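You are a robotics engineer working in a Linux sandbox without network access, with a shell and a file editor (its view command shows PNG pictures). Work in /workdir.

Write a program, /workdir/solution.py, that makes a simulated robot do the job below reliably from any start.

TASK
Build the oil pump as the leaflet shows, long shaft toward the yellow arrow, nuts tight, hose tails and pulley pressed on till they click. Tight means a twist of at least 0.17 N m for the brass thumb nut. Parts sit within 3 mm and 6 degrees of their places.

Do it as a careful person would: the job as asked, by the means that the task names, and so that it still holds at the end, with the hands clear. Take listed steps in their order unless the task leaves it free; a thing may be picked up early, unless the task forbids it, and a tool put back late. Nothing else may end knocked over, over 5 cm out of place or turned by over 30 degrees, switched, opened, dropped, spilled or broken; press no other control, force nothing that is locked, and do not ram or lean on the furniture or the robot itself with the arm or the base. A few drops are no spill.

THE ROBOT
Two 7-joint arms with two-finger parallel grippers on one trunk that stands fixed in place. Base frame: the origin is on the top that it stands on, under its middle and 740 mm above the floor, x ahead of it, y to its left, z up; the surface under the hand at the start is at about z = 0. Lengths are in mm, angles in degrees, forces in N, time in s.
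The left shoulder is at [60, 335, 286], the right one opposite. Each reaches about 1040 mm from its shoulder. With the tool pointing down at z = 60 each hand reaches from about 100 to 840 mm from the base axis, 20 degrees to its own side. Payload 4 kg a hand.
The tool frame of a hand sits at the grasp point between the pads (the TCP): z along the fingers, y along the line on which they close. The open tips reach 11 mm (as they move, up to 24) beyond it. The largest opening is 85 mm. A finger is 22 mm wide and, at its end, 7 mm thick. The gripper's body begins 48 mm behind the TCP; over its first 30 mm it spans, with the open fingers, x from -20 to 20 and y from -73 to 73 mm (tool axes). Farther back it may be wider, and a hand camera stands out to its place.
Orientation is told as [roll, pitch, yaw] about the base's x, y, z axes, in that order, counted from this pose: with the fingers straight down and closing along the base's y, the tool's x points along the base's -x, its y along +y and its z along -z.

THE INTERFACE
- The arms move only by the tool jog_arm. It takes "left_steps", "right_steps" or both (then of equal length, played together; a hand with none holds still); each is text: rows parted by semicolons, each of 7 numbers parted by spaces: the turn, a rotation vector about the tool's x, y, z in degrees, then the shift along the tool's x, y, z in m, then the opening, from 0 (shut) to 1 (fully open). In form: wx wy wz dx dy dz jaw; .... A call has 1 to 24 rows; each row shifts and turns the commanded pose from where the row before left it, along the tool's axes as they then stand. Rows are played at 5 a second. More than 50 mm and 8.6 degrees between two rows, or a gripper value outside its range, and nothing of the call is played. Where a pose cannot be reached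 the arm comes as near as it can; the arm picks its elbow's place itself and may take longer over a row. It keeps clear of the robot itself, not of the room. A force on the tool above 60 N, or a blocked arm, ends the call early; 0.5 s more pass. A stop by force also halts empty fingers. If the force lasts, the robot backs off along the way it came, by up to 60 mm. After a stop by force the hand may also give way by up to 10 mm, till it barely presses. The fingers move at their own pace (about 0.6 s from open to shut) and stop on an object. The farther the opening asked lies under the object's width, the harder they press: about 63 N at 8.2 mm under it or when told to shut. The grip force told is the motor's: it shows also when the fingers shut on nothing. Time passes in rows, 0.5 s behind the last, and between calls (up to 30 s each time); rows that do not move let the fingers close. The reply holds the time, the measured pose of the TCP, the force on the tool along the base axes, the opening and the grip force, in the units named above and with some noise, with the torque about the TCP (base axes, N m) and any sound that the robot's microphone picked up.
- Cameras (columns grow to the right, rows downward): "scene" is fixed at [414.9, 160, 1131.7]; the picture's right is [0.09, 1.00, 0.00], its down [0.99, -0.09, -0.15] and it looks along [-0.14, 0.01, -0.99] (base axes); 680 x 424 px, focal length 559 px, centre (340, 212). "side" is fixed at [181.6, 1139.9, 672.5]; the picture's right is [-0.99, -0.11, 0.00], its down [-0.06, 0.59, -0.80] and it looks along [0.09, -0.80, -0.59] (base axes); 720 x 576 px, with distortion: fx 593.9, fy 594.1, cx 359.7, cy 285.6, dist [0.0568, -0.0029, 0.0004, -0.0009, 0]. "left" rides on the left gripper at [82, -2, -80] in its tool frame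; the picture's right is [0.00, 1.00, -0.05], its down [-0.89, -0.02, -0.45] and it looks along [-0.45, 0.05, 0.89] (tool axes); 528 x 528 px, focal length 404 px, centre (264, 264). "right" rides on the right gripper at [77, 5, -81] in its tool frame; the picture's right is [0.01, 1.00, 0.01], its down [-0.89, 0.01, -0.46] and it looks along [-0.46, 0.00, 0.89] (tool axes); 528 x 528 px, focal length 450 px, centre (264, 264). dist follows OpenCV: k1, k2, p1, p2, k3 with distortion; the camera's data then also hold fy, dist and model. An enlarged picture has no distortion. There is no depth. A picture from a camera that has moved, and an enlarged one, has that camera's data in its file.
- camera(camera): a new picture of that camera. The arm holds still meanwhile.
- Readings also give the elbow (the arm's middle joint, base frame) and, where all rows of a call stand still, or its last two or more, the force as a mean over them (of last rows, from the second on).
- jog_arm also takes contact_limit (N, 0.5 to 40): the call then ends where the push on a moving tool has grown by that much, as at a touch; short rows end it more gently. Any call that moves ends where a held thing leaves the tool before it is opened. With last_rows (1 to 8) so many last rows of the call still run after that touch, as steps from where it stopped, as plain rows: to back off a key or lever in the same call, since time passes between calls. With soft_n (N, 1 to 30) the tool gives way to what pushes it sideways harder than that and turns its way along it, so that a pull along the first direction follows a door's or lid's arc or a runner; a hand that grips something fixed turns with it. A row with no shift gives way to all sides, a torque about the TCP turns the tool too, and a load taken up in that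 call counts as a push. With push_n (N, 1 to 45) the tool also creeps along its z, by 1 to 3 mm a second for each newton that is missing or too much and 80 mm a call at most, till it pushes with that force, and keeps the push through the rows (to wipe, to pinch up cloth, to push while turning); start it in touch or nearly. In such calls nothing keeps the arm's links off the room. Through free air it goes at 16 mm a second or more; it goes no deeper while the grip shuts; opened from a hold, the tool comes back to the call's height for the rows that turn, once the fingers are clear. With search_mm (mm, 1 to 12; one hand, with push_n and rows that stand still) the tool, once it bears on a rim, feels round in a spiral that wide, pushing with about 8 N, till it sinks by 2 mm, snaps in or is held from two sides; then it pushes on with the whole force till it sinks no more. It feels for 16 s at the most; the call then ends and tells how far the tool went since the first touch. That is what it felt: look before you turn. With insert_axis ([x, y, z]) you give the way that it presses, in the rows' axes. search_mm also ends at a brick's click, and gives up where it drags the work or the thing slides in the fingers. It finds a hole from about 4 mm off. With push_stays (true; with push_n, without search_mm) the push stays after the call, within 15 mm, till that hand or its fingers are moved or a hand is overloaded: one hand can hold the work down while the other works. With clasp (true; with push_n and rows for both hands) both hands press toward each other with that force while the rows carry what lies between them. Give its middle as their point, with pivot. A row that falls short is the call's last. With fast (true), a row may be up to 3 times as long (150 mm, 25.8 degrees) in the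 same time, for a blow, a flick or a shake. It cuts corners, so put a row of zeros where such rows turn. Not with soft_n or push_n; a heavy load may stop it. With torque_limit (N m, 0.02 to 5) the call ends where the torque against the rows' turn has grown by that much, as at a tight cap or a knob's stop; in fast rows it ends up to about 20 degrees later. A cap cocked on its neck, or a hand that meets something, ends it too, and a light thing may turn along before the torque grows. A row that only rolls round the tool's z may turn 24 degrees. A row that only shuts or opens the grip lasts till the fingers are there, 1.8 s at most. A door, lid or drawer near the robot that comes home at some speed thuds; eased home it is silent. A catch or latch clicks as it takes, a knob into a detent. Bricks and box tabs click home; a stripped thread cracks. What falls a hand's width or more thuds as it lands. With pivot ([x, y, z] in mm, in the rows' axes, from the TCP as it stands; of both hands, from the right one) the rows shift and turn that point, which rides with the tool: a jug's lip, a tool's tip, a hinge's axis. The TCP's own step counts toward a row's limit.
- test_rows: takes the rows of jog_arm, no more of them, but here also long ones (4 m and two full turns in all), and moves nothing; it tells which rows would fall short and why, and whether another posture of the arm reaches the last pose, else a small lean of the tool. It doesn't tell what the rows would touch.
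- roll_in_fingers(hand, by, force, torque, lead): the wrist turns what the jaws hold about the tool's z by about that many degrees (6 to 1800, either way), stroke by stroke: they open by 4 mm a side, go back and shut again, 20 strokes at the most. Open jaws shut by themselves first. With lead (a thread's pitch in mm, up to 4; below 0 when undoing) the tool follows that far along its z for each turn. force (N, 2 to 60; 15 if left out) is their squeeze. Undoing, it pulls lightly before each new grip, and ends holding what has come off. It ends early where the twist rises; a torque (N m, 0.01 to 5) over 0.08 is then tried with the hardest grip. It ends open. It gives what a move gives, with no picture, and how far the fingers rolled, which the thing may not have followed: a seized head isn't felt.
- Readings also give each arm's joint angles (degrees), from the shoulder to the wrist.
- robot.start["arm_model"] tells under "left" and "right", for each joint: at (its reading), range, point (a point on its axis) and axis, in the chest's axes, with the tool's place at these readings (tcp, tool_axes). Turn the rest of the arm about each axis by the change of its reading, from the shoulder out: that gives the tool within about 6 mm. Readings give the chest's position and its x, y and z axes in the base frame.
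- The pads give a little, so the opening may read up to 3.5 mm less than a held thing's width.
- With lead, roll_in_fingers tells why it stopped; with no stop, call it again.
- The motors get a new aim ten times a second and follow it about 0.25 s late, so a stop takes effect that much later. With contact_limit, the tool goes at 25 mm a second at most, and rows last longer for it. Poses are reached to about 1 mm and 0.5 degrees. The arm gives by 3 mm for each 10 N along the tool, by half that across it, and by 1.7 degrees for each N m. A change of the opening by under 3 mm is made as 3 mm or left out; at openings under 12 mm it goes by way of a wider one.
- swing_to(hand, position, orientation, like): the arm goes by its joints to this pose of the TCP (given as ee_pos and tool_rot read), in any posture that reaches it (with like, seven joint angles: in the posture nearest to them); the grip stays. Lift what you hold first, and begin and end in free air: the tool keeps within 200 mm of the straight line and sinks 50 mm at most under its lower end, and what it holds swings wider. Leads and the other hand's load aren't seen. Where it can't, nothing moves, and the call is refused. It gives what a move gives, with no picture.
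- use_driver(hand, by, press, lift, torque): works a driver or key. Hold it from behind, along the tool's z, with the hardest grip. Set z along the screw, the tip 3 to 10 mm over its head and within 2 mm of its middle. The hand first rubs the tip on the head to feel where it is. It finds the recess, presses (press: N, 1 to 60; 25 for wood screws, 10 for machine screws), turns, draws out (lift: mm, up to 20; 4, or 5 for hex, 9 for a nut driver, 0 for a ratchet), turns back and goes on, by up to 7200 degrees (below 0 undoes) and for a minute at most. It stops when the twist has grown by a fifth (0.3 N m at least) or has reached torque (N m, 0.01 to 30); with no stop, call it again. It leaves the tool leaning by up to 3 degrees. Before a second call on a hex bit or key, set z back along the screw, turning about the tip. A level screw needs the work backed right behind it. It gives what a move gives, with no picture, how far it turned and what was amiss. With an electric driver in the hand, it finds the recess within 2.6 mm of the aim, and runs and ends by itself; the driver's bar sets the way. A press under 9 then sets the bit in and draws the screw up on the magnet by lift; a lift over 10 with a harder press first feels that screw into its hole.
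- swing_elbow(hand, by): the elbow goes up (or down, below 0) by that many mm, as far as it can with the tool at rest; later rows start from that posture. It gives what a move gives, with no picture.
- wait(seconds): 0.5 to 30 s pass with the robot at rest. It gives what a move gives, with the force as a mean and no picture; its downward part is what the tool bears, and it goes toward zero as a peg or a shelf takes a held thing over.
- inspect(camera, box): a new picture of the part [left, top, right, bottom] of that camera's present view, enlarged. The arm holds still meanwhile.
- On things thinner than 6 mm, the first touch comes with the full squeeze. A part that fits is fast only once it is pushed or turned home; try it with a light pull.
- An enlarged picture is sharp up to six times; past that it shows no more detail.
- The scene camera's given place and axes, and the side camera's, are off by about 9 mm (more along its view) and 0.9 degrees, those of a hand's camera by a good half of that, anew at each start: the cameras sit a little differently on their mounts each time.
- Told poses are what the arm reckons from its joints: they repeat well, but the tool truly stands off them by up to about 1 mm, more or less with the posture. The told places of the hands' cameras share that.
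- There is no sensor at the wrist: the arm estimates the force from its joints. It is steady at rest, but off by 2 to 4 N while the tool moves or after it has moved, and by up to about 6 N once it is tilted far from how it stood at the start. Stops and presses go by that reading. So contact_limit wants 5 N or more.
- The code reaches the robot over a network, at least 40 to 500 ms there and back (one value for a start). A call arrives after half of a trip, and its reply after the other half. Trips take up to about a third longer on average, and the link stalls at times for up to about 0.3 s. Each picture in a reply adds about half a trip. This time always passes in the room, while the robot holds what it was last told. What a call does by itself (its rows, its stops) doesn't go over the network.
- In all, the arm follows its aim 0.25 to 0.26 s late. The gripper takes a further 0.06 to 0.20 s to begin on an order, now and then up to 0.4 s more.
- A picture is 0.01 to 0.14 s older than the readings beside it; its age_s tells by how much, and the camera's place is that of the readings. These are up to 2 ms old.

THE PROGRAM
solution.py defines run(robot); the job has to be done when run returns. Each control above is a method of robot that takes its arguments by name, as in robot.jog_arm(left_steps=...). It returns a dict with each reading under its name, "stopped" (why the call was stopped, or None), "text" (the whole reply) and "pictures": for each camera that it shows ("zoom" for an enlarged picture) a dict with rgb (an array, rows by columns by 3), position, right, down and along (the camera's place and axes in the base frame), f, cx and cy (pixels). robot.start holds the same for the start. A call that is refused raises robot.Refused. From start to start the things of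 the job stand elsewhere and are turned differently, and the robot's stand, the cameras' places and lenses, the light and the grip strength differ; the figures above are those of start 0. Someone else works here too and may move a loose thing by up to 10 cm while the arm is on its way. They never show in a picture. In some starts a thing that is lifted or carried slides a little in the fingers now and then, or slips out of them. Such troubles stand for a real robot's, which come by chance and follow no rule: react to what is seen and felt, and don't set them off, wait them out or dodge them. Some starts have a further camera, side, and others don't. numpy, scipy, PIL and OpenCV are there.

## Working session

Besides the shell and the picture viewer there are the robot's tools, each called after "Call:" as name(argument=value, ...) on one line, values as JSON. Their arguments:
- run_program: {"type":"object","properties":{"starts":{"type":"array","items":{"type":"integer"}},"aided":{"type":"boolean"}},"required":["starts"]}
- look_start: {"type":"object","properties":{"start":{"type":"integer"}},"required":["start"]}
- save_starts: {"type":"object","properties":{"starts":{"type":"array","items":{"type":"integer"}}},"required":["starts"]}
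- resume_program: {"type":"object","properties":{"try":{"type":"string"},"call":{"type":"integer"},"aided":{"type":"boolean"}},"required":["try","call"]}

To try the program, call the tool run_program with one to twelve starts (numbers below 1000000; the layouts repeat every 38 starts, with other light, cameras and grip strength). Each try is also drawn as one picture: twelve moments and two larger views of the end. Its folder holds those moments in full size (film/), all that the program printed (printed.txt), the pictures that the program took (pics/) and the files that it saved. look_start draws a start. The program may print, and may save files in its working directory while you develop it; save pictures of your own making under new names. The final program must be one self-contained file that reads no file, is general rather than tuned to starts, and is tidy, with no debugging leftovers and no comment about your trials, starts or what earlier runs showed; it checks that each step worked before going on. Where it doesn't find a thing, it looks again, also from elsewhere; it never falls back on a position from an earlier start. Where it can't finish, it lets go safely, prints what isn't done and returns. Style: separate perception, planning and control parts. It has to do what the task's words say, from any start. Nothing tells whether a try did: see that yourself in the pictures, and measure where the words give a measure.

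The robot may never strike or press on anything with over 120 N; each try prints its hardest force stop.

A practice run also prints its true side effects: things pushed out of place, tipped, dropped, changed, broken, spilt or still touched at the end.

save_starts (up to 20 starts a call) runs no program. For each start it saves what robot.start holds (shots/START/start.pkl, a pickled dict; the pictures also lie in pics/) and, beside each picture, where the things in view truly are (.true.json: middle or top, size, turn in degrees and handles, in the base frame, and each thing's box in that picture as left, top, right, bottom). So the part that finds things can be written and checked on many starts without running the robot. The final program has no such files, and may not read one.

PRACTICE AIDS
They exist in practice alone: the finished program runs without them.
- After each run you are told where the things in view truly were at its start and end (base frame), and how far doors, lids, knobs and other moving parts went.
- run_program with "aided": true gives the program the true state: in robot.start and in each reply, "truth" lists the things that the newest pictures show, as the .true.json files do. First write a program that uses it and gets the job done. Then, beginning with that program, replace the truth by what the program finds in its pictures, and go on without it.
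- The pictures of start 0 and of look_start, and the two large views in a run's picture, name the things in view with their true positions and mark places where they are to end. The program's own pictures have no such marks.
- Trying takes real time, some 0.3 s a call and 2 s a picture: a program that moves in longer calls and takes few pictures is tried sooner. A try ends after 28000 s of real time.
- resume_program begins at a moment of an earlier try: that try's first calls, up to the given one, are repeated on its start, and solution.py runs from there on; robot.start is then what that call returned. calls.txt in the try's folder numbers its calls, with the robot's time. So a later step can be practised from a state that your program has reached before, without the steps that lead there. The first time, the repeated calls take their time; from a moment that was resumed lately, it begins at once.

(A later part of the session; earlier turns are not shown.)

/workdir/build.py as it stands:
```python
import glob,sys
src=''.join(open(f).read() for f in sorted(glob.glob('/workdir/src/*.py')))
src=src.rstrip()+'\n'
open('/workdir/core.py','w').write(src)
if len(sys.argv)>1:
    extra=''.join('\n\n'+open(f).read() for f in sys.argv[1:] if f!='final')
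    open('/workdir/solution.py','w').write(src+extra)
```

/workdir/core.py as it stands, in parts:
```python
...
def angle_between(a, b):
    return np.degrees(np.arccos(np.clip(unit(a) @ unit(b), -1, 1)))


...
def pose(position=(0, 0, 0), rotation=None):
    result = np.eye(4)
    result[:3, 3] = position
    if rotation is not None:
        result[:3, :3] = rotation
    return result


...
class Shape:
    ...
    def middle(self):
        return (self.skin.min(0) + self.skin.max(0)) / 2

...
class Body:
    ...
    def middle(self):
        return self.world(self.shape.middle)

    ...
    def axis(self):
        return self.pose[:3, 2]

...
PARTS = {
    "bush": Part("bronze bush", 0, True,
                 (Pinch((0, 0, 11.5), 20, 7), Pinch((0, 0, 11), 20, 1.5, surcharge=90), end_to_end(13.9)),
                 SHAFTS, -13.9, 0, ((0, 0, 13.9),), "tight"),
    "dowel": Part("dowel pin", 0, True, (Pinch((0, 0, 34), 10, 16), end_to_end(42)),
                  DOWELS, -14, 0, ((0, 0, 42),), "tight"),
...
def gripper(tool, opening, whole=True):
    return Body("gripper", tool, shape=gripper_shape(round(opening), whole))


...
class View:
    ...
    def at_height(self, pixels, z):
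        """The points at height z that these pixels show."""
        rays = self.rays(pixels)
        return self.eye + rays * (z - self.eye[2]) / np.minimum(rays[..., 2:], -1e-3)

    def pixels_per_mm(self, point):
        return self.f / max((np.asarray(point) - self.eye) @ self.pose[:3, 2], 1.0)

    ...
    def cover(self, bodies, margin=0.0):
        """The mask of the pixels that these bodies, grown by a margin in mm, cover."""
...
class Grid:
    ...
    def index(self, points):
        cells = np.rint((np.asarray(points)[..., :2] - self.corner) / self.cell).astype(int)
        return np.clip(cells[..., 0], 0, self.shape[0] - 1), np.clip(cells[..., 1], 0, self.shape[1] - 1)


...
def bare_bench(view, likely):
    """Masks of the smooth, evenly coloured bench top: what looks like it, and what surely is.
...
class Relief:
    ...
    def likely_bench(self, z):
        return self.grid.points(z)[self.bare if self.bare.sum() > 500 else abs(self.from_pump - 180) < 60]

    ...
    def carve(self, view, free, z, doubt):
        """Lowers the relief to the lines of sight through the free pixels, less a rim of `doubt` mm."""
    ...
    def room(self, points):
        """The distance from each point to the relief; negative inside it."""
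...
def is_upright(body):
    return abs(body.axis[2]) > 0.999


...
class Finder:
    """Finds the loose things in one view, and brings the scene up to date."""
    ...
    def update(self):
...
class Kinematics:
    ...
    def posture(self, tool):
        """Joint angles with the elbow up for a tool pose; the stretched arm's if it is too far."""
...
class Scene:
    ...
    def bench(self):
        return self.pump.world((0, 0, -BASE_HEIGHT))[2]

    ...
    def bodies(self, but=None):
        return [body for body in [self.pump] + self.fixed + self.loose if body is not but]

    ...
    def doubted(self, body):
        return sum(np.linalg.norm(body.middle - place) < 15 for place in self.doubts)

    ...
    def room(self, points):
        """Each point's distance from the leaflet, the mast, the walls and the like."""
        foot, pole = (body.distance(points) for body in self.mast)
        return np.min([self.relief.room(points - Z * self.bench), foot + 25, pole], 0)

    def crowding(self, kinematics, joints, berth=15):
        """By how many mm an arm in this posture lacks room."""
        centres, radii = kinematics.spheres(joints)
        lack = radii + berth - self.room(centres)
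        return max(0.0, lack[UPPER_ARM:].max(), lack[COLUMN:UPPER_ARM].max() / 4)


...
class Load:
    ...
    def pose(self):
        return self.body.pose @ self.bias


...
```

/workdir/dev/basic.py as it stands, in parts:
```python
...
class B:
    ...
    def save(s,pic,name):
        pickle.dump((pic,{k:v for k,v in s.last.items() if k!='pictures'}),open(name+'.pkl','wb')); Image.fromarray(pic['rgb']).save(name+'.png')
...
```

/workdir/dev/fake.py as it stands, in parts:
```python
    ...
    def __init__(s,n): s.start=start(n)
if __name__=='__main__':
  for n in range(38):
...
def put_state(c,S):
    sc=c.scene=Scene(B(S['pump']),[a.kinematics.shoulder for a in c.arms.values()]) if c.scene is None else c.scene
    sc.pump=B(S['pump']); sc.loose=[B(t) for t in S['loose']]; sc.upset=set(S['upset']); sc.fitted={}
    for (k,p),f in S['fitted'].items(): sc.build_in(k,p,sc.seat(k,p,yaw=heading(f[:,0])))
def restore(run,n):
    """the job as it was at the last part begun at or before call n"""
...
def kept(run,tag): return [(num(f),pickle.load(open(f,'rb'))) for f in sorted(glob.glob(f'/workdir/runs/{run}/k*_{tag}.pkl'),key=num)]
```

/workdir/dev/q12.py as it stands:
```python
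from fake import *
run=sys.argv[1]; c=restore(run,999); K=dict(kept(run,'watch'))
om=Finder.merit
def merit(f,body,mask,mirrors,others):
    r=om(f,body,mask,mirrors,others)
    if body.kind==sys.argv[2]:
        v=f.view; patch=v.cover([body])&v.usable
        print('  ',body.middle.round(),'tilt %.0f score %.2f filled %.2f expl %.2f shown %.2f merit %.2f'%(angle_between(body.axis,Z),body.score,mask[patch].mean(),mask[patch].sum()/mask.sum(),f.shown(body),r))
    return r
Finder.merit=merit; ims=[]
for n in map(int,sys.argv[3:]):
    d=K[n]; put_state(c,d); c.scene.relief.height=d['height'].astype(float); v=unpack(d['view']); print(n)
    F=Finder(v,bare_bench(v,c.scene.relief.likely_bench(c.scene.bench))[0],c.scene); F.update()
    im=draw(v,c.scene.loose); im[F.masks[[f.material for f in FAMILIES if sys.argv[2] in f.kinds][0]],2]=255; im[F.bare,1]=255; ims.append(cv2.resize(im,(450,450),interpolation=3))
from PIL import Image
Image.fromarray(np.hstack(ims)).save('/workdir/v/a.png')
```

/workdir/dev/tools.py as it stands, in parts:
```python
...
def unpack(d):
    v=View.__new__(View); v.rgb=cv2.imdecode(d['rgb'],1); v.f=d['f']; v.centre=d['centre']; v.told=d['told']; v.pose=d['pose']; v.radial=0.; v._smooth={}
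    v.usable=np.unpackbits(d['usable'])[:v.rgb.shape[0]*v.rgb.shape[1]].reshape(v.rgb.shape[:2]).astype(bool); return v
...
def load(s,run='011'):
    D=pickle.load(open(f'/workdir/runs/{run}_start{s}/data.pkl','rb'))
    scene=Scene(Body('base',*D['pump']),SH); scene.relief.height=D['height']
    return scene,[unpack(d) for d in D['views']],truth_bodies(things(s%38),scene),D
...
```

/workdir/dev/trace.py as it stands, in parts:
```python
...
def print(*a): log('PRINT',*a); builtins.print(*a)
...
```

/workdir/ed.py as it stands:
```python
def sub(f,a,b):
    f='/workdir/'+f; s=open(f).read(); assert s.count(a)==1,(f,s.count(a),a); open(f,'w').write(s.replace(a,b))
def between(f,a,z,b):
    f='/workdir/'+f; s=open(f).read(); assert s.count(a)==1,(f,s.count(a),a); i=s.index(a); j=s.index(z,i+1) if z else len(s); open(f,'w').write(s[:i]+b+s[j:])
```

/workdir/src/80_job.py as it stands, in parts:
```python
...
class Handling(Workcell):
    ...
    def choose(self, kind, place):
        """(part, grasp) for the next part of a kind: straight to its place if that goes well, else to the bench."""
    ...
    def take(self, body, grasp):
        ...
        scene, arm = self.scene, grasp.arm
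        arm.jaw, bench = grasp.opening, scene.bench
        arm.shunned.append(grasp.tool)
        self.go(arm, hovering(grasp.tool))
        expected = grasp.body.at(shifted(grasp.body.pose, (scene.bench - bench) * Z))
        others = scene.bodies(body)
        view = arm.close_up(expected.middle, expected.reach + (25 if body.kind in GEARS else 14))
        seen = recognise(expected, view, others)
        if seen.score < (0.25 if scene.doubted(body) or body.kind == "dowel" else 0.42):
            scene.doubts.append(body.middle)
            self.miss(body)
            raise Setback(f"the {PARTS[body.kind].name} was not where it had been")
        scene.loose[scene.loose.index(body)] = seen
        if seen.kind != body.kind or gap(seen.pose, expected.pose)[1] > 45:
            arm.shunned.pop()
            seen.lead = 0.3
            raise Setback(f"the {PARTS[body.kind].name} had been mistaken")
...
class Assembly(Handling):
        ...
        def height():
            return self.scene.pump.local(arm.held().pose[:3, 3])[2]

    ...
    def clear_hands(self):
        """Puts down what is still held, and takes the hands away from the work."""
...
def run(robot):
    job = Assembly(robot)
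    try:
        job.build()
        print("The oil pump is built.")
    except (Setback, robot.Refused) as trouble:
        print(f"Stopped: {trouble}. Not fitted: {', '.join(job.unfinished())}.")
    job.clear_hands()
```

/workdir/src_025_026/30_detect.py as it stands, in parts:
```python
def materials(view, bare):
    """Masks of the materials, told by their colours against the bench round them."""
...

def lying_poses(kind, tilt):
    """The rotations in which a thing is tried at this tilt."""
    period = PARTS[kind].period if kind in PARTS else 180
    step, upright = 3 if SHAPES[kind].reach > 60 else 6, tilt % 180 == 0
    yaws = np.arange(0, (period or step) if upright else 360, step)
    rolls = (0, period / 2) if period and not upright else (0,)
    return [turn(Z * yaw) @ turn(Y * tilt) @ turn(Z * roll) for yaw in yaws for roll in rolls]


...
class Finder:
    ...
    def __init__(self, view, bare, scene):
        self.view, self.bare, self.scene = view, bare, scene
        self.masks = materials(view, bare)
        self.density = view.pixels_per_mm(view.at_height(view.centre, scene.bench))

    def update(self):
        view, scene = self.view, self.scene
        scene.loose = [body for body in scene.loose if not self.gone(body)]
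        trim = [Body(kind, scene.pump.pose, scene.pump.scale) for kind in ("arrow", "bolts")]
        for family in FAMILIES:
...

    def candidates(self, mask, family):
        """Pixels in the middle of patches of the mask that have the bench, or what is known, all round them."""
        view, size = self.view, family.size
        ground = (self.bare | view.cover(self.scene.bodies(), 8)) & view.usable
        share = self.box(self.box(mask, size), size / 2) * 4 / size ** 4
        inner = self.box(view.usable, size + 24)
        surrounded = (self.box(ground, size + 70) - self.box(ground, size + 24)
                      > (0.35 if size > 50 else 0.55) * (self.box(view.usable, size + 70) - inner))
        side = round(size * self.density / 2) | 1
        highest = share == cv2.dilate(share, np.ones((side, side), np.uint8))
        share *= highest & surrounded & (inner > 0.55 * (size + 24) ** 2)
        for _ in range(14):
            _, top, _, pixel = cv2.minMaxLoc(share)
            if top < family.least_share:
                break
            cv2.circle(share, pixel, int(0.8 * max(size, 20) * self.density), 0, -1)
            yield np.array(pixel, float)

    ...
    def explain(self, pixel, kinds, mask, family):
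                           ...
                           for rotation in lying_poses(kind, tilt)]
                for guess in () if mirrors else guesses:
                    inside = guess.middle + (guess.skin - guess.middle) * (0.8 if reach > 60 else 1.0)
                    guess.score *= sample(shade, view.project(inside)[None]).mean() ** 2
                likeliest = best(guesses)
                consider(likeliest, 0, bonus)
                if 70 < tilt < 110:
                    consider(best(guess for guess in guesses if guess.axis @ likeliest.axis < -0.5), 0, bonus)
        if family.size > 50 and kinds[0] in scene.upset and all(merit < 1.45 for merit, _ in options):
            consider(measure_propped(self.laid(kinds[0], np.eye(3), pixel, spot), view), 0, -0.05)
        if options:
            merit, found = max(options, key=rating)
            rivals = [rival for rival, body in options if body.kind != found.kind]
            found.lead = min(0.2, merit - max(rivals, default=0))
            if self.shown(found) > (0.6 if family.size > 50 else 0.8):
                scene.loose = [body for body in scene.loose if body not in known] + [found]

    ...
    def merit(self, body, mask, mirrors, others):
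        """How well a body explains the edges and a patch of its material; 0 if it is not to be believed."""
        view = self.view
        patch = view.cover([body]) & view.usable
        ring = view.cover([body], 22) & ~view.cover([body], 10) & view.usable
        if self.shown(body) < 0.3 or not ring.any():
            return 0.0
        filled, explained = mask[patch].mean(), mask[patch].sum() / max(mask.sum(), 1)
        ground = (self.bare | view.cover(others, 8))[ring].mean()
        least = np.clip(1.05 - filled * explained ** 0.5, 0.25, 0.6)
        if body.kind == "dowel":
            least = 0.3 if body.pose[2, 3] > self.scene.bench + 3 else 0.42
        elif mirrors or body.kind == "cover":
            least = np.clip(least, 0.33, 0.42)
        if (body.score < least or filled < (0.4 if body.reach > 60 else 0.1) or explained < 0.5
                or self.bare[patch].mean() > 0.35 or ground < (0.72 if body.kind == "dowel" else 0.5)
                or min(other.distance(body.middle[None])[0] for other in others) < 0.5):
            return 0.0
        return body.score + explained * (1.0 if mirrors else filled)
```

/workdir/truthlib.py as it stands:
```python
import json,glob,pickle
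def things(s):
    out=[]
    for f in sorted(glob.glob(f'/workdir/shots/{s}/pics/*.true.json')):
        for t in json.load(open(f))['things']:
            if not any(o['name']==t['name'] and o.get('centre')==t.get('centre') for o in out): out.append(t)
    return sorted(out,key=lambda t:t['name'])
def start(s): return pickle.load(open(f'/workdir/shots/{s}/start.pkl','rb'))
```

View /workdir/v/c.png

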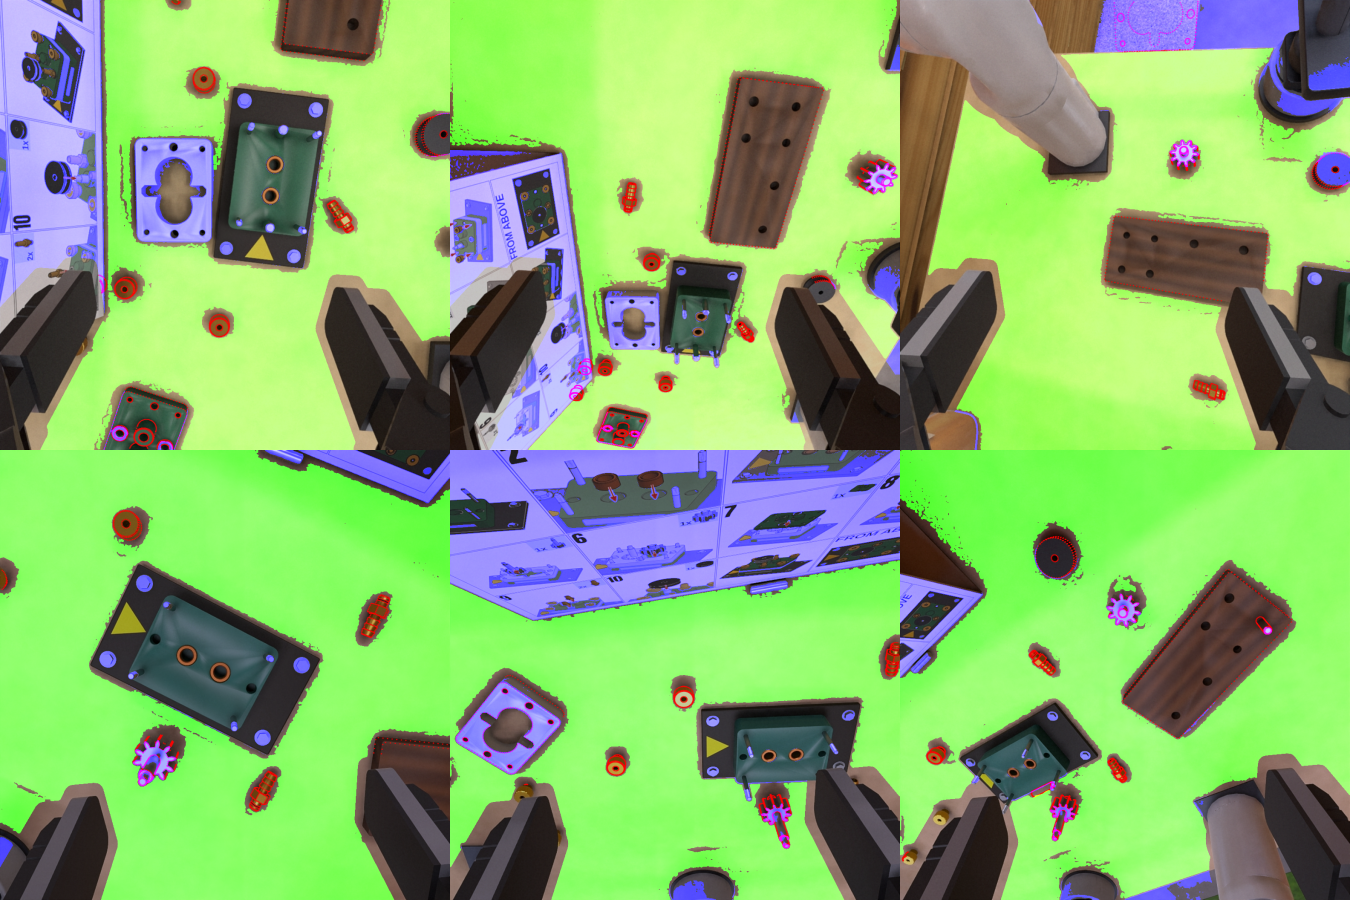

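```bash
cd /workdir/dev; export OMP_NUM_THREADS=1; cat > t5.py <<'E'
# finder regression: t5.py TAG [OLD]  (runs the finder on kept views, compares with an earlier tag)
from fake import *
from multiprocessing import Pool
import os
SEL={'026_start99':[(255,330),(680,720)],'026_start88':[(340,400),(1120,1140)],'026_start96':[(240,262),(1175,1200)],'026_start82':[(0,9999)],'026_start91':[(0,9999)],'024_start55':[(0,500)],'025_start1059':[(0,9999)]}
RUNS=sorted({os.path.basename(d) for d in glob.glob('/workdir/runs/02[45]_*')}|set(SEL))
def one(run):
    out={}; c=None
    for n,d in kept(run,'watch'):
        if run in SEL and not any(a<=n<=b for a,b in SEL[run]): continue
        c=c or restore(run,9999); put_state(c,d); c.scene.relief.height=d['height'].astype(float); v=unpack(d['view'])
        bare=bare_bench(v,c.scene.relief.likely_bench(c.scene.bench))[0]
        if bare.any(): Finder(v,bare,c.scene).update()
        out[run,n]=[(b.kind,b.middle.round(),round(angle_between(b.axis,Z)),round(b.score,2)) for b in c.scene.loose]
    return out
if __name__=='__main__':
    f='f_%s.pkl'%sys.argv[1]
    if not os.path.exists(f):
        R={}
        for o in Pool(2).imap_unordered(one,RUNS[::-1]): R.update(o)
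        pickle.dump(R,open(f,'wb'))
    R=pickle.load(open(f,'rb')); print(len(R),'views')
    if len(sys.argv)>2:
        O=pickle.load(open('f_%s.pkl'%sys.argv[2],'rb'))
        miss=lambda A,B:[(a[0],*a[1].astype(int).tolist(),a[2],a[3]) for a in A if not any(a[0]==b[0] and np.linalg.norm(a[1]-b[1])<8 for b in B)]
        for k in sorted(R):
            if miss(R[k],O[k]) or miss(O[k],R[k]): print(k[0][9:],k[1],'+',miss(R[k],O[k]),'-',miss(O[k],R[k]))
E
time timeout 570 python3 t5.py base
```

```text
real	9m30.015s
user	0m0.395s
sys	0m0.063s
```

```bash
cd /workdir/dev; export OMP_NUM_THREADS=1; pkill -f t5.py; pkill -f mc.py; sleep 1; nohup python3 t5.py base > t5.out 2>&1 &
sleep 5; cd /workdir; cat src/20_view.py | sed -n 1,130p; ps aux | grep python | head
```

```text
# ======================================================================================
# Perception
# ======================================================================================

class View:
    """A picture with its camera.  `told` is the reported camera pose, `pose` the corrected one."""

    def __init__(self, picture, correction=None):
        self.rgb = np.ascontiguousarray(picture["rgb"], np.uint8)
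        self.f = float(picture["f"])
        self.centre = np.array([picture["cx"], picture["cy"]], float) - 0.5
        self.radial = float(picture["dist"][0]) if picture.get("dist") is not None else 0.0
        u, _, vt = np.linalg.svd(np.column_stack([picture[k] for k in ("right", "down", "along")]))
        self.told = pose(picture["position"], u @ vt)
        self.pose = self.told if correction is None else self.told @ correction
        self.usable = np.ones(self.rgb.shape[:2], bool)
        self._smooth = {}

    @property
    def eye(self):
        return self.pose[:3, 3]

    def seen_from(self, camera):
        """The same picture with another camera pose."""
        other = copy.copy(self)
        other.pose = camera
        return other

    def marked(self, mask):
        """The same view with a mask's outline made plain."""
        other = copy.copy(self)
        other.rgb, other._smooth = self.rgb.copy(), {}
        other.rgb[mask, 2] = 255
        return other

    def project(self, points):
        local = (np.asarray(points, float) - self.eye) @ self.pose[:3, :3]
        flat = local[..., :2] / np.maximum(local[..., 2:], 1.0)
        if self.radial:
            flat = flat * (1 + self.radial * np.minimum((flat ** 2).sum(-1, keepdims=True), 1.0))
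        return self.centre + self.f * flat

    def rays(self, pixels):
        flat = (np.asarray(pixels, float) - self.centre) / self.f
        return np.concatenate([flat, np.ones_like(flat[..., :1])], -1) @ self.pose[:3, :3].T

    def pixels(self, step=1):
        rows, columns = self.usable.shape
        return np.stack(np.meshgrid(np.arange(0, columns, step), np.arange(0, rows, step)), -1)

    def at_height(self, pixels, z):
        """The points at height z that these pixels show."""
        rays = self.rays(pixels)
        return self.eye + rays * (z - self.eye[2]) / np.minimum(rays[..., 2:], -1e-3)

    def pixels_per_mm(self, point):
        return self.f / max((np.asarray(point) - self.eye) @ self.pose[:3, 2], 1.0)

    def shows(self, pixels, margin=1):
        """Which pixels lie inside the picture and are not covered by the robot."""
        rows, columns = self.usable.shape
        u, v = pixels[..., 0], pixels[..., 1]
        inside = (u >= margin) & (v >= margin) & (u <= columns - 1 - margin) & (v <= rows - 1 - margin)
        return inside & self.usable[np.clip(v + 0.5, 0, rows - 1).astype(int),
                                    np.clip(u + 0.5, 0, columns - 1).astype(int)]

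    def cover(self, bodies, margin=0.0):
        """The mask of the pixels that these bodies, grown by a margin in mm, cover."""
        mask = np.zeros(self.usable.shape, np.uint8)
        for body in bodies:
            pixels = np.clip(self.project(body.skin), -2e4, 2e4)
            stroke = round(2 * margin * min(self.pixels_per_mm(body.middle), 40))
            for corners in np.split(np.rint(pixels).astype(np.int32), body.shape.rims[1:]):
                hull = cv2.convexHull(corners)
                cv2.fillConvexPoly(mask, hull, 1)
                if stroke:
                    cv2.polylines(mask, [hull], True, 1, stroke)
        return mask.astype(bool)

    def hide_spheres(self, centres, radii):
        mask = np.ones(self.usable.shape, np.uint8)
        for centre, radius in zip(centres, radii):
            if (centre - self.eye) @ self.pose[:3, 2] > 2 * radius:
                pixel = np.rint(self.project(centre)).astype(int).tolist()
                cv2.circle(mask, pixel, int(radius * self.pixels_per_mm(centre)), 0, -1)
        self.usable = self.usable & mask.astype(bool)

    def smooth(self, sigma):
        """The blurred picture on a square-root scale, which evens out edges in light and shade."""
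        if sigma not in self._smooth:
            self._smooth[sigma] = cv2.GaussianBlur(16 * np.sqrt(self.rgb.astype(np.float32) + 8), (0, 0), sigma)
        return self._smooth[sigma]


def sample(image, pixels):
    """Interpolated values of an image at an array of pixels, shaped (rows, columns, 2)."""
    return cv2.remap(image, pixels.astype(np.float32), None, cv2.INTER_LINEAR, borderMode=cv2.BORDER_REPLICATE)


def stitched(wide, tiles):
    """A wide view at twice its size, sharpened with enlarged views from the same place."""
    view = copy.copy(wide)
    view.rgb = cv2.resize(wide.rgb, None, fx=2, fy=2, interpolation=cv2.INTER_CUBIC)
    view.f, view.centre = 2 * wide.f, 2 * wide.centre + 0.5
    view.usable, view._smooth = np.ones(view.rgb.shape[:2], bool), {}
    far = view.eye + 1e4 * view.rays(view.pixels())
    total, weights = 0.01 * view.rgb.astype(np.float32), 0.01
    for tile in tiles:
        pixels = tile.project(far)
        weight = np.clip(np.minimum(pixels, np.array(tile.usable.shape[::-1]) - 1 - pixels).min(-1) / 12, 0, 1)
        patch = sample(tile.rgb, pixels)
        exposure = view.rgb[weight > 0].mean(0) / patch[weight > 0].mean(0)
        total, weights = total + patch * exposure * weight[..., None], weights + weight[..., None]
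    view.rgb = np.clip(np.rint(total / weights), 0, 255).astype(np.uint8)
    return view


class Grid:
    """Square cells over the part of the base plane that the arms can reach."""

    def __init__(self, cell):
        self.cell = cell
        self.corner = np.array([-250.0, -1100.0])
        x, y = np.arange(-250, 1200, cell), np.arange(-1100, 1100, cell)
        self.xy = np.stack(np.meshgrid(x, y, indexing="ij"), -1).astype(float)
        self.shape = self.xy.shape[:2]

    def points(self, z):
        return np.concatenate([self.xy, np.full(self.shape + (1,), float(z))], -1)

agent    12725  0.0  0.0   4320  2696 ?        S    23:08   0:00 grep python
```

```bash
cd /workdir; export OMP_NUM_THREADS=1; grep -h "recognise dowel" runs/0{19,2}*/log.txt | awk '{print int($(NF-2)/30+.5)*30, int($NF*20)/20}' | sort -n | uniq -c | awk '{printf "%s:%s x%s; ", $2,$3,$1}'; echo; grep "recognise dowel" runs/0{19,2}*/log.txt | awk '$(NF-2)>45 && $NF>0.36 {print $1,$2,$NF}' | sed 's/runs.//;s/.log.txt:[0-9]*//' | tr '\n' ';'; python3 - <<'E'
from ed import *
sub('src/30_detect.py','''def lying_poses(kind, tilt):''','''def expanses(mask, radius):
    """The parts of a mask that hold a disc of this radius."""
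    centres = ndimage.distance_transform_edt(mask) > radius
    return (ndimage.distance_transform_edt(~centres) < 0.97 * radius) & centres.any()


def lying_poses(kind, tilt):''')
sub('src/30_detect.py','''        self.masks = materials(view, bare)
        self.density = view.pixels_per_mm(view.at_height(view.centre, scene.bench))
''','''        self.density = view.pixels_per_mm(view.at_height(view.centre, scene.bench))
        unknown = view.usable & ~bare & ~view.cover(scene.bodies(), 8)
        self.backdrop = expanses(unknown, 70 * self.density)      # the leaflet, the floor, a wall
        self.masks = {name: mask if name == "wood" else mask & ~self.backdrop
                      for name, mask in materials(view, bare).items()}
''')
sub('src/30_detect.py','''    def candidates(self, mask, family):
        """Pixels in the middle of patches of the mask that have the bench, or what is known, all round them."""
        view, size = self.view, family.size
        ground = (self.bare | view.cover(self.scene.bodies(), 8)) & view.usable
''','''    def ground(self, kinds, others):
        """How well each pixel does as a loose thing's surroundings.  What has fallen may lie against the backdrop."""
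        fallen = not self.scene.upset.isdisjoint(kinds)
        return np.maximum((self.bare | self.view.cover(others, 8)) & self.view.usable, 0.6 * fallen * self.backdrop)

    def candidates(self, mask, family):
        """Pixels in the middle of patches of the mask that have the bench, or what is known, all round them."""
        view, size = self.view, family.size
        ground = self.ground(family.kinds, self.scene.bodies())
''')
sub('src/30_detect.py','''        ground = (self.bare | view.cover(others, 8))[ring].mean()
''','''        ground = self.ground([body.kind], others)[ring].mean()
''')
sub('src/30_detect.py','''            least = 0.3 if body.pose[2, 3] > self.scene.bench + 3 else 0.42''','''            least = 0.3 if is_upright(body) and body.pose[2, 3] > self.scene.bench + 3 else 0.42''')
E
python3 build.py; cd dev;  python3 q12.py 026_start88 case 351 358 388; cp ../v/a.png ../v/b.png; python3 q12.py 026_start99 dowel 263 270 277 | awk '$0 !~ /score 0.[012]/' | uniq; python3 -c "
from PIL import Image; import numpy as np
Image.fromarray(np.vstack([np.array(Image.open('/workdir/v/%s.png'%x)) for x in 'ba'])).save('/workdir/v/c.png')"
```

```text
0:0.1 x1; 0:0.55 x1; 0:0.6 x1; 0:0.65 x1; 0:0.7 x7; 0:0.75 x12; 0:0.8 x27; 0:0.85 x30; 0:0.9 x14; 90:0 x1; 90:0.15 x1; 90:0.25 x2; 90:0.3 x4; 90:0.35 x2; 90:0.4 x1; 90:0.45 x2; 90:0.6 x1; 90:0.65 x4; 90:0.7 x7; 90:0.75 x8; 90:0.8 x2; 90:0.85 x1; 
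020_start44 #364 0.74;020_start46 #282 0.789;020_start46 #355 0.447;020_start47 #180 0.742;020_start47 #230 0.676;020_start47 #246 0.645;024_start60 #294 0.706;024_start60 #361 0.772;024_start60 #383 0.748;024_start60 #423 0.781;024_start60 #480 0.838;024_start60 #499 0.668;025_start1056 #170 0.767;025_start1056 #191 0.733;025_start1056 #223 0.775;026_start82 #326 0.829;026_start82 #378 0.689;026_start82 #397 0.852;026_start82 #412 0.709;026_start85 #914 0.77;026_start85 #936 0.751;026_start88 #288 0.381;026_start91 #261 0.488;026_start91 #279 0.738;026_start91 #312 0.656;026_start91 #327 0.789;026_start99 #281 0.489;351
   [429.  96.   1.] tilt 0 score 0.90 filled 0.73 expl 0.95 shown 1.00 merit 1.85
358
   [590. 261.   1.] tilt 0 score 0.15 filled 0.97 expl 0.49 shown 1.00 merit 0.00
   [564. 210.  12.] tilt 26 score 0.19 filled 0.92 expl 0.40 shown 1.00 merit 0.00
388
   [-119.  -99.    1.] tilt 0 score 0.20 filled 0.86 expl 0.58 shown 0.69 merit 0.00
   [ -76. -102.   62.] tilt 37 score 0.30 filled 0.96 expl 0.85 shown 0.61 merit 0.00
263
   [ 554. -112.    4.] tilt 90 score 0.37 filled 0.68 expl 0.40 shown 0.70 merit 0.00
   [ 554. -112.    4.] tilt 90 score 0.37 filled 0.68 expl 0.40 shown 0.72 merit 0.00
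   [530. -69.  19.] tilt 0 score 0.33 filled 0.82 expl 0.26 shown 0.50 merit 0.00
   [527. -54.   4.] tilt 90 score 0.34 filled 0.89 expl 0.53 shown 0.50 merit 0.00
270
   [525. -53.   4.] tilt 90 score 0.61 filled 0.29 expl 0.60 shown 1.00 merit 1.21
   [525. -53.   4.] tilt 90 score 0.60 filled 0.27 expl 0.63 shown 1.00 merit 1.24
   [499. 220.   4.] tilt 90 score 0.32 filled 0.11 expl 0.50 shown 1.00 merit 0.00
   [277. -41.   9.] tilt 90 score 0.38 filled 0.01 expl 0.10 shown 1.00 merit 0.00
   [ 554. -128.    4.] tilt 90 score 0.36 filled 0.00 expl 0.00 shown 1.00 merit 0.00
   [504. 149.   4.] tilt 90 score 0.36 filled 0.00 expl 0.00 shown 1.00 merit 0.00
   [527.  62.   4.] tilt 90 score 0.31 filled 0.00 expl 0.00 shown 1.00 merit 0.00
   [516.  72.   4.] tilt 90 score 0.40 filled 0.00 expl 0.00 shown 1.00 merit 0.00
   [286. -49.  51.] tilt 0 score 0.33 filled 0.03 expl 0.21 shown 1.00 merit 0.00
   [270. -68.  35.] tilt 90 score 0.35 filled 0.09 expl 0.76 shown 1.00 merit 0.00
   [ 562. -137.    4.] tilt 90 score 0.43 filled 0.00 expl 0.00 shown 1.00 merit 0.00
   [529. -15.   4.] tilt 90 score 0.48 filled 0.05 expl 0.37 shown 1.00 merit 0.00
   [521.  44.   4.] tilt 90 score 0.41 filled 0.00 expl 0.00 shown 1.00 merit 0.00
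277
   [547. -48.  19.] tilt 0 score 0.51 filled 0.00 expl 0.00 shown 0.50 merit 0.00
   [523. -41.   4.] tilt 90 score 0.35 filled 0.48 expl 0.32 shown 1.00 merit 0.00
   [523. -41.   4.] tilt 90 score 0.36 filled 0.49 expl 0.32 shown 1.00 merit 0.00
   [ 569. -175.    4.] tilt 90 score 0.32 filled 0.32 expl 0.43 shown 1.00 merit 0.00
   [ -48. -214.    4.] tilt 90 score 0.35 filled 0.96 expl 0.68 shown 0.57 merit 0.00
   [524. -54.   4.] tilt 90 score 0.65 filled 0.81 expl 0.60 shown 1.00 merit 1.25
   [ 351. -488.   24.] tilt 0 score 0.48 filled 0.31 expl 0.97 shown 1.00 merit 1.44
   [ 351. -488.   24.] tilt 0 score 0.47 filled 0.31 expl 0.97 shown 1.00 merit 1.44
   [ 264. -339.   21.] tilt 90 score 0.35 filled 0.00 expl 0.00 shown 1.00 merit 0.00
   [280. -60.  35.] tilt 90 score 0.31 filled 0.04 expl 0.21 shown 1.00 merit 0.00
   [271. -97.  35.] tilt 90 score 0.35 filled 0.16 expl 0.73 shown 1.00 merit 0.00
   [ 285. -139.   51.] tilt 0 score 0.31 filled 0.00 expl 0.05 shown 1.00 merit 0.00
   [ 301. -145.   35.] tilt 90 score 0.42 filled 0.02 expl 0.38 shown 1.00 merit 0.00
```

View /workdir/v/c.png

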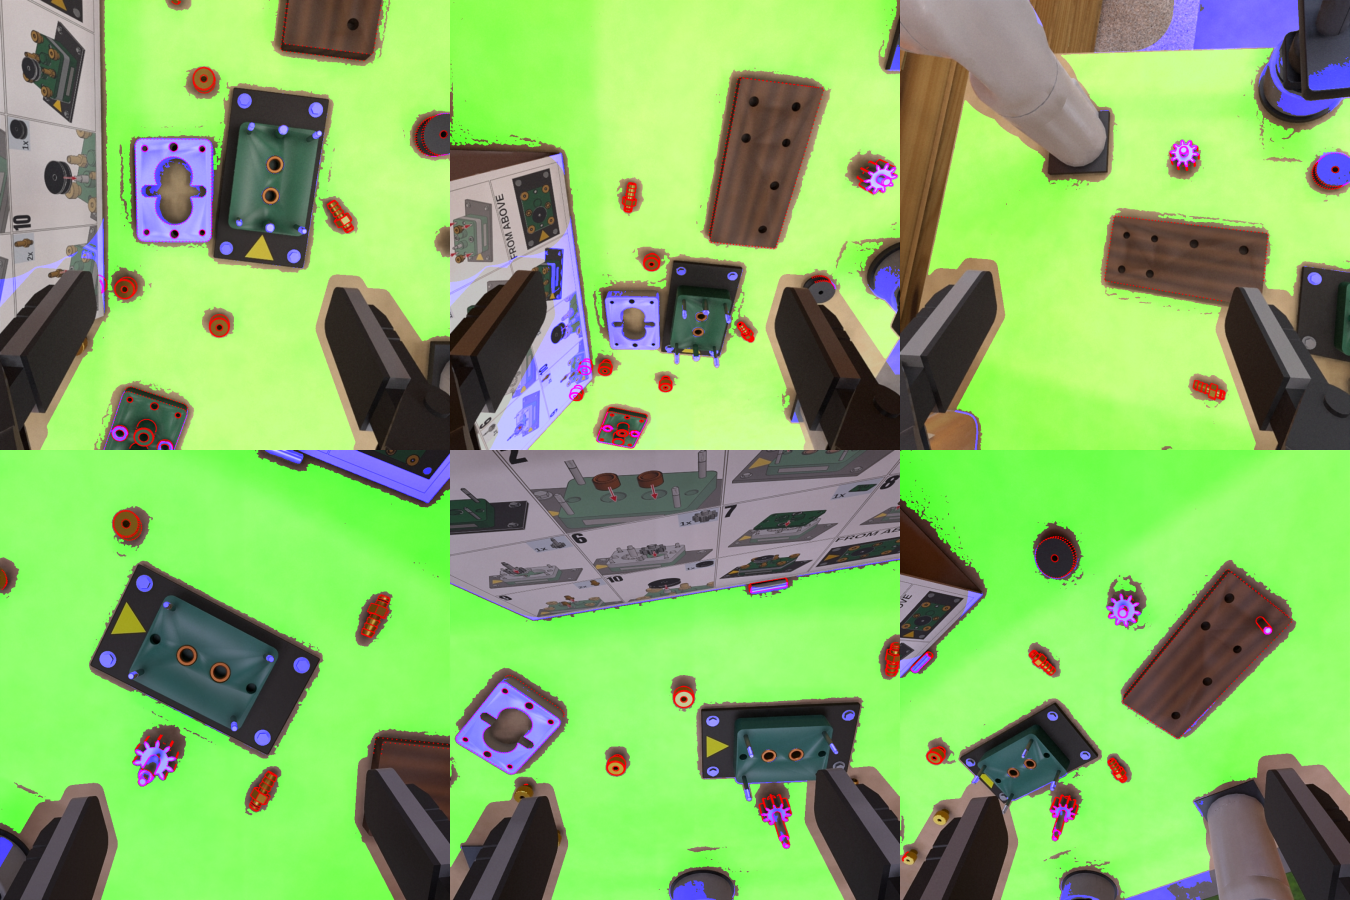

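```bash
cd /workdir; export OMP_NUM_THREADS=1; grep "recognise" runs/02[456]*/log.txt | awk '$NF<0.56 && $NF>0.3 {print $1,$2,$4,$5,"tilt",int($(NF-2)),$NF}' | sed 's/runs.//;s/.log.txt:[0-9]*//;s/ -> / /' | while read r n rest; do nx=$(awk -v a=${n#\#} '{m=substr($2,2)+0; if (m>=a && m<=a+7 && ($3=="PRINT"||$3=="held")) {print $3,$(NF-1),$NF; exit}}' runs/$r/log.txt); echo "$r $n $rest | $nx"; done
```

```text
024_start60 #174 dowel tilt 90 0.337 | PRINT not gripped.
025_start1037 #221 long gear tilt 0 0.543 | held score 0.496
025_start1050 #219 long gear tilt 107 0.549 | held score 0.629
025_start1058 #252 cover tilt 0 0.495 | held score 0.45
026_start88 #288 dowel tilt 90 0.381 | PRINT not gripped.
026_start91 #261 dowel tilt 90 0.488 | held score 0.373
026_start96 #583 long gear tilt 107 0.538 | held score 0.684
026_start96 #1184 hose tail tilt 0 0.411 | PRINT had been.
026_start96 #1328 hose tail tilt 0 0.399 | PRINT not gripped.
026_start96 #1484 hose tail tilt 0 0.394 | PRINT not gripped.
026_start96 #1621 hose tail tilt 0 0.35 | PRINT not gripped.
026_start96 #1794 hose tail tilt 0 0.34 | PRINT not gripped.
026_start96 #1929 hose tail tilt 0 0.375 | PRINT not gripped.
026_start96 #2195 hose tail tilt 0 0.368 | PRINT not gripped.
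026_start96 #2325 hose tail tilt 0 0.347 | PRINT not gripped.
026_start99 #281 dowel tilt 90 0.489 | PRINT not gripped.
026_start99 #456 dowel tilt 89 0.351 | PRINT not gripped.
026_start99 #493 dowel tilt 90 0.324 | PRINT not gripped.
026_start99 #1373 dowel tilt 89 0.348 | PRINT not gripped.
```

```bash
cd /workdir; export OMP_NUM_THREADS=1; python3 - <<'E'
from ed import *
sub('src/80_job.py','(0.25 if scene.doubted(body) or body.kind == "dowel" else 0.42)','(0.27 if scene.doubted(body) else 0.42)')
sub('src/30_detect.py','''        if family.size > 50 and kinds[0] in scene.upset and all(merit < 1.45 for merit, _ in options):
''','''        if (family.size > 50 and kinds[0] in scene.upset and all(merit < 1.45 for merit, _ in options)
                and scene.relief.bench[scene.relief.grid.index(spot)]):
''')
E
python3 build.py; cd dev; cat > t6.py <<'E'
from fake import *
# t6.py RUN KIND n... : watch these views anew, then choose
run,kind=sys.argv[1:3]; N=list(map(int,sys.argv[3:])); c=restore(run,N[0]); K=dict(kept(run,'watch')); sc=c.scene
put_state(c,K[N[0]]); sc.relief.height=K[N[0]]['height'].astype(float)
for n in N:
    v=unpack(K[n]['view']); bare=bare_bench(v,sc.relief.likely_bench(sc.bench))[0]; Finder(v,bare,sc).update(); sc.relief.carve(v,bare|v.cover([sc.pump]+sc.loose,12)&v.usable,sc.bench,2)
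b=[b for b in sc.loose if b.kind==kind]; b=max(b,key=lambda b:angle_between(b.axis,Z)); print(b.middle.round(),b.axis.round(2))
sc.loose=[x for x in sc.loose if x.kind!=kind]+[b]
pickle.dump((sc.relief.height,[(x.kind,x.pose,x.scale,x.score) for x in sc.loose]),open('t6.pkl','wb'))
i,j=sc.relief.grid.index(b.middle); print(sc.relief.height[i-3:i+12,j-7:j+8].astype(int))
place=[p for p in PARTS[kind].places if (kind,p) not in sc.fitted][0]; t=time.time()
b,g=c.choose(kind,place); a=g.arm
print(a.hand,round(g.cost),g.direct,'w',g.width,g.opening,'z',g.tool[:3,2].round(2),'y',g.tool[:3,1].round(2),'crowd',sc.crowding(a.kinematics,a.kinematics.posture(g.tool)),'snag',sc.relief.room(gripper(g.tool,g.opening).skin-Z*sc.bench).min(),round(time.time()-t),'s')
E
python3 t6.py 026_start99 dowel 263 270 277; cd ..; python3 - <<'E'
from truthlib import *
for t in things(99):
    if 'leaf' in t['name']: print(t)
E
cat shots/99/pics/*scene.true.json | python3 -c "
import json,sys
d=json.load(sys.stdin); d=d if isinstance(d,list) else d.get('things',d)
print([x for x in d if 'leaf' in str(x)])"
```

```text
[525. -53.   4.] [-0.16  0.99  0.  ]
[[  0   0   0   0   0   0   0   0   0   0   0   0   0   0   0]
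 [  0   0   0   0   0   0   0   0   0   0   0   0   0   0   0]
 [  0   0   0   0   0   0   0   0   0   0   0   0   0  20  30]
 [  0   0   0   0   0   0   0   0   0   0   0  50  60  60  70]
 [ 20  30  30  20  10   0   0   0  20  20  40  70  90 100 100]
 [ 60  60  70  80  80  90  50  50  60  70  80  90 120 120 120]
 [ 90 100 100 100 110 110 110 120 100 110 120 130 140 150 150]
 [110 120 120 130 130 130 130 140 140 140 150 160 150 160 170]
 [140 140 150 150 150 150 150 160 160 160 170 180 180 180 190]
 [160 160 160 170 170 170 180 180 180 190 190 200 200 200 210]
 [180 180 190 190 190 190 200 200 200 210 210 220 230 220 230]
 [200 200 210 210 210 220 220 220 230 230 230 230 240 250 250]
 [220 220 220 230 240 240 240 250 250 250 250 260 260 270 270]
 [230 240 250 250 260 260 260 270 270 270 270 280 280 290 290]
 [250 260 270 270 270 280 280 290 290 290 300 300 300 300 300]]
left 277 False w 40.14777852678031 54.14777852678031 z [ 0.49  0.08 -0.87] y [ 0.16 -0.99 -0.  ] crowd 36.00980486407215 snag -10.0 20 s
{'name': 'oil pump leaflet', 'centre': [613.0, 19.0, 128.0], 'size': [409.0, 188.0, 259.0], 'yaw': -81.0, 'tilt': 0, 'foot_top_z': [-1.0, 257.0], 'box': [0, 221, 468, 528]}
[{'name': 'oil pump leaflet', 'centre': [613.0, 19.0, 128.0], 'size': [409.0, 188.0, 259.0], 'yaw': -81.0, 'tilt': 0, 'foot_top_z': [-1.0, 257.0], 'box': [232, 0, 449, 96]}]
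```

```bash
cd /workdir; export OMP_NUM_THREADS=1; python3 - <<'E'
from ed import *
sub('src/80_job.py','''    job.clear_hands()''','''    with contextlib.suppress(Setback, robot.Refused):
        job.clear_hands()''')
E
python3 build.py; for i in $(seq 56); do [ -s dev/t5.out ] && grep -q views dev/t5.out && break; sleep 10; done; cat dev/t5.out
```

```text
(no output)
```

```bash
cd /workdir; export OMP_NUM_THREADS=1; python3 build.py dev/log.py dev/trace.py; awk 'length>120 {print FILENAME": "FNR}' src/*.py; grep -c STRESS solution.py; cd dev; nohup sh -c 'while pgrep -f "t5.py base$" >/dev/null; do sleep 5; done; python3 t5.py new base > t5b.out 2>&1' >/dev/null 2>&1 &
```

```text
0
```

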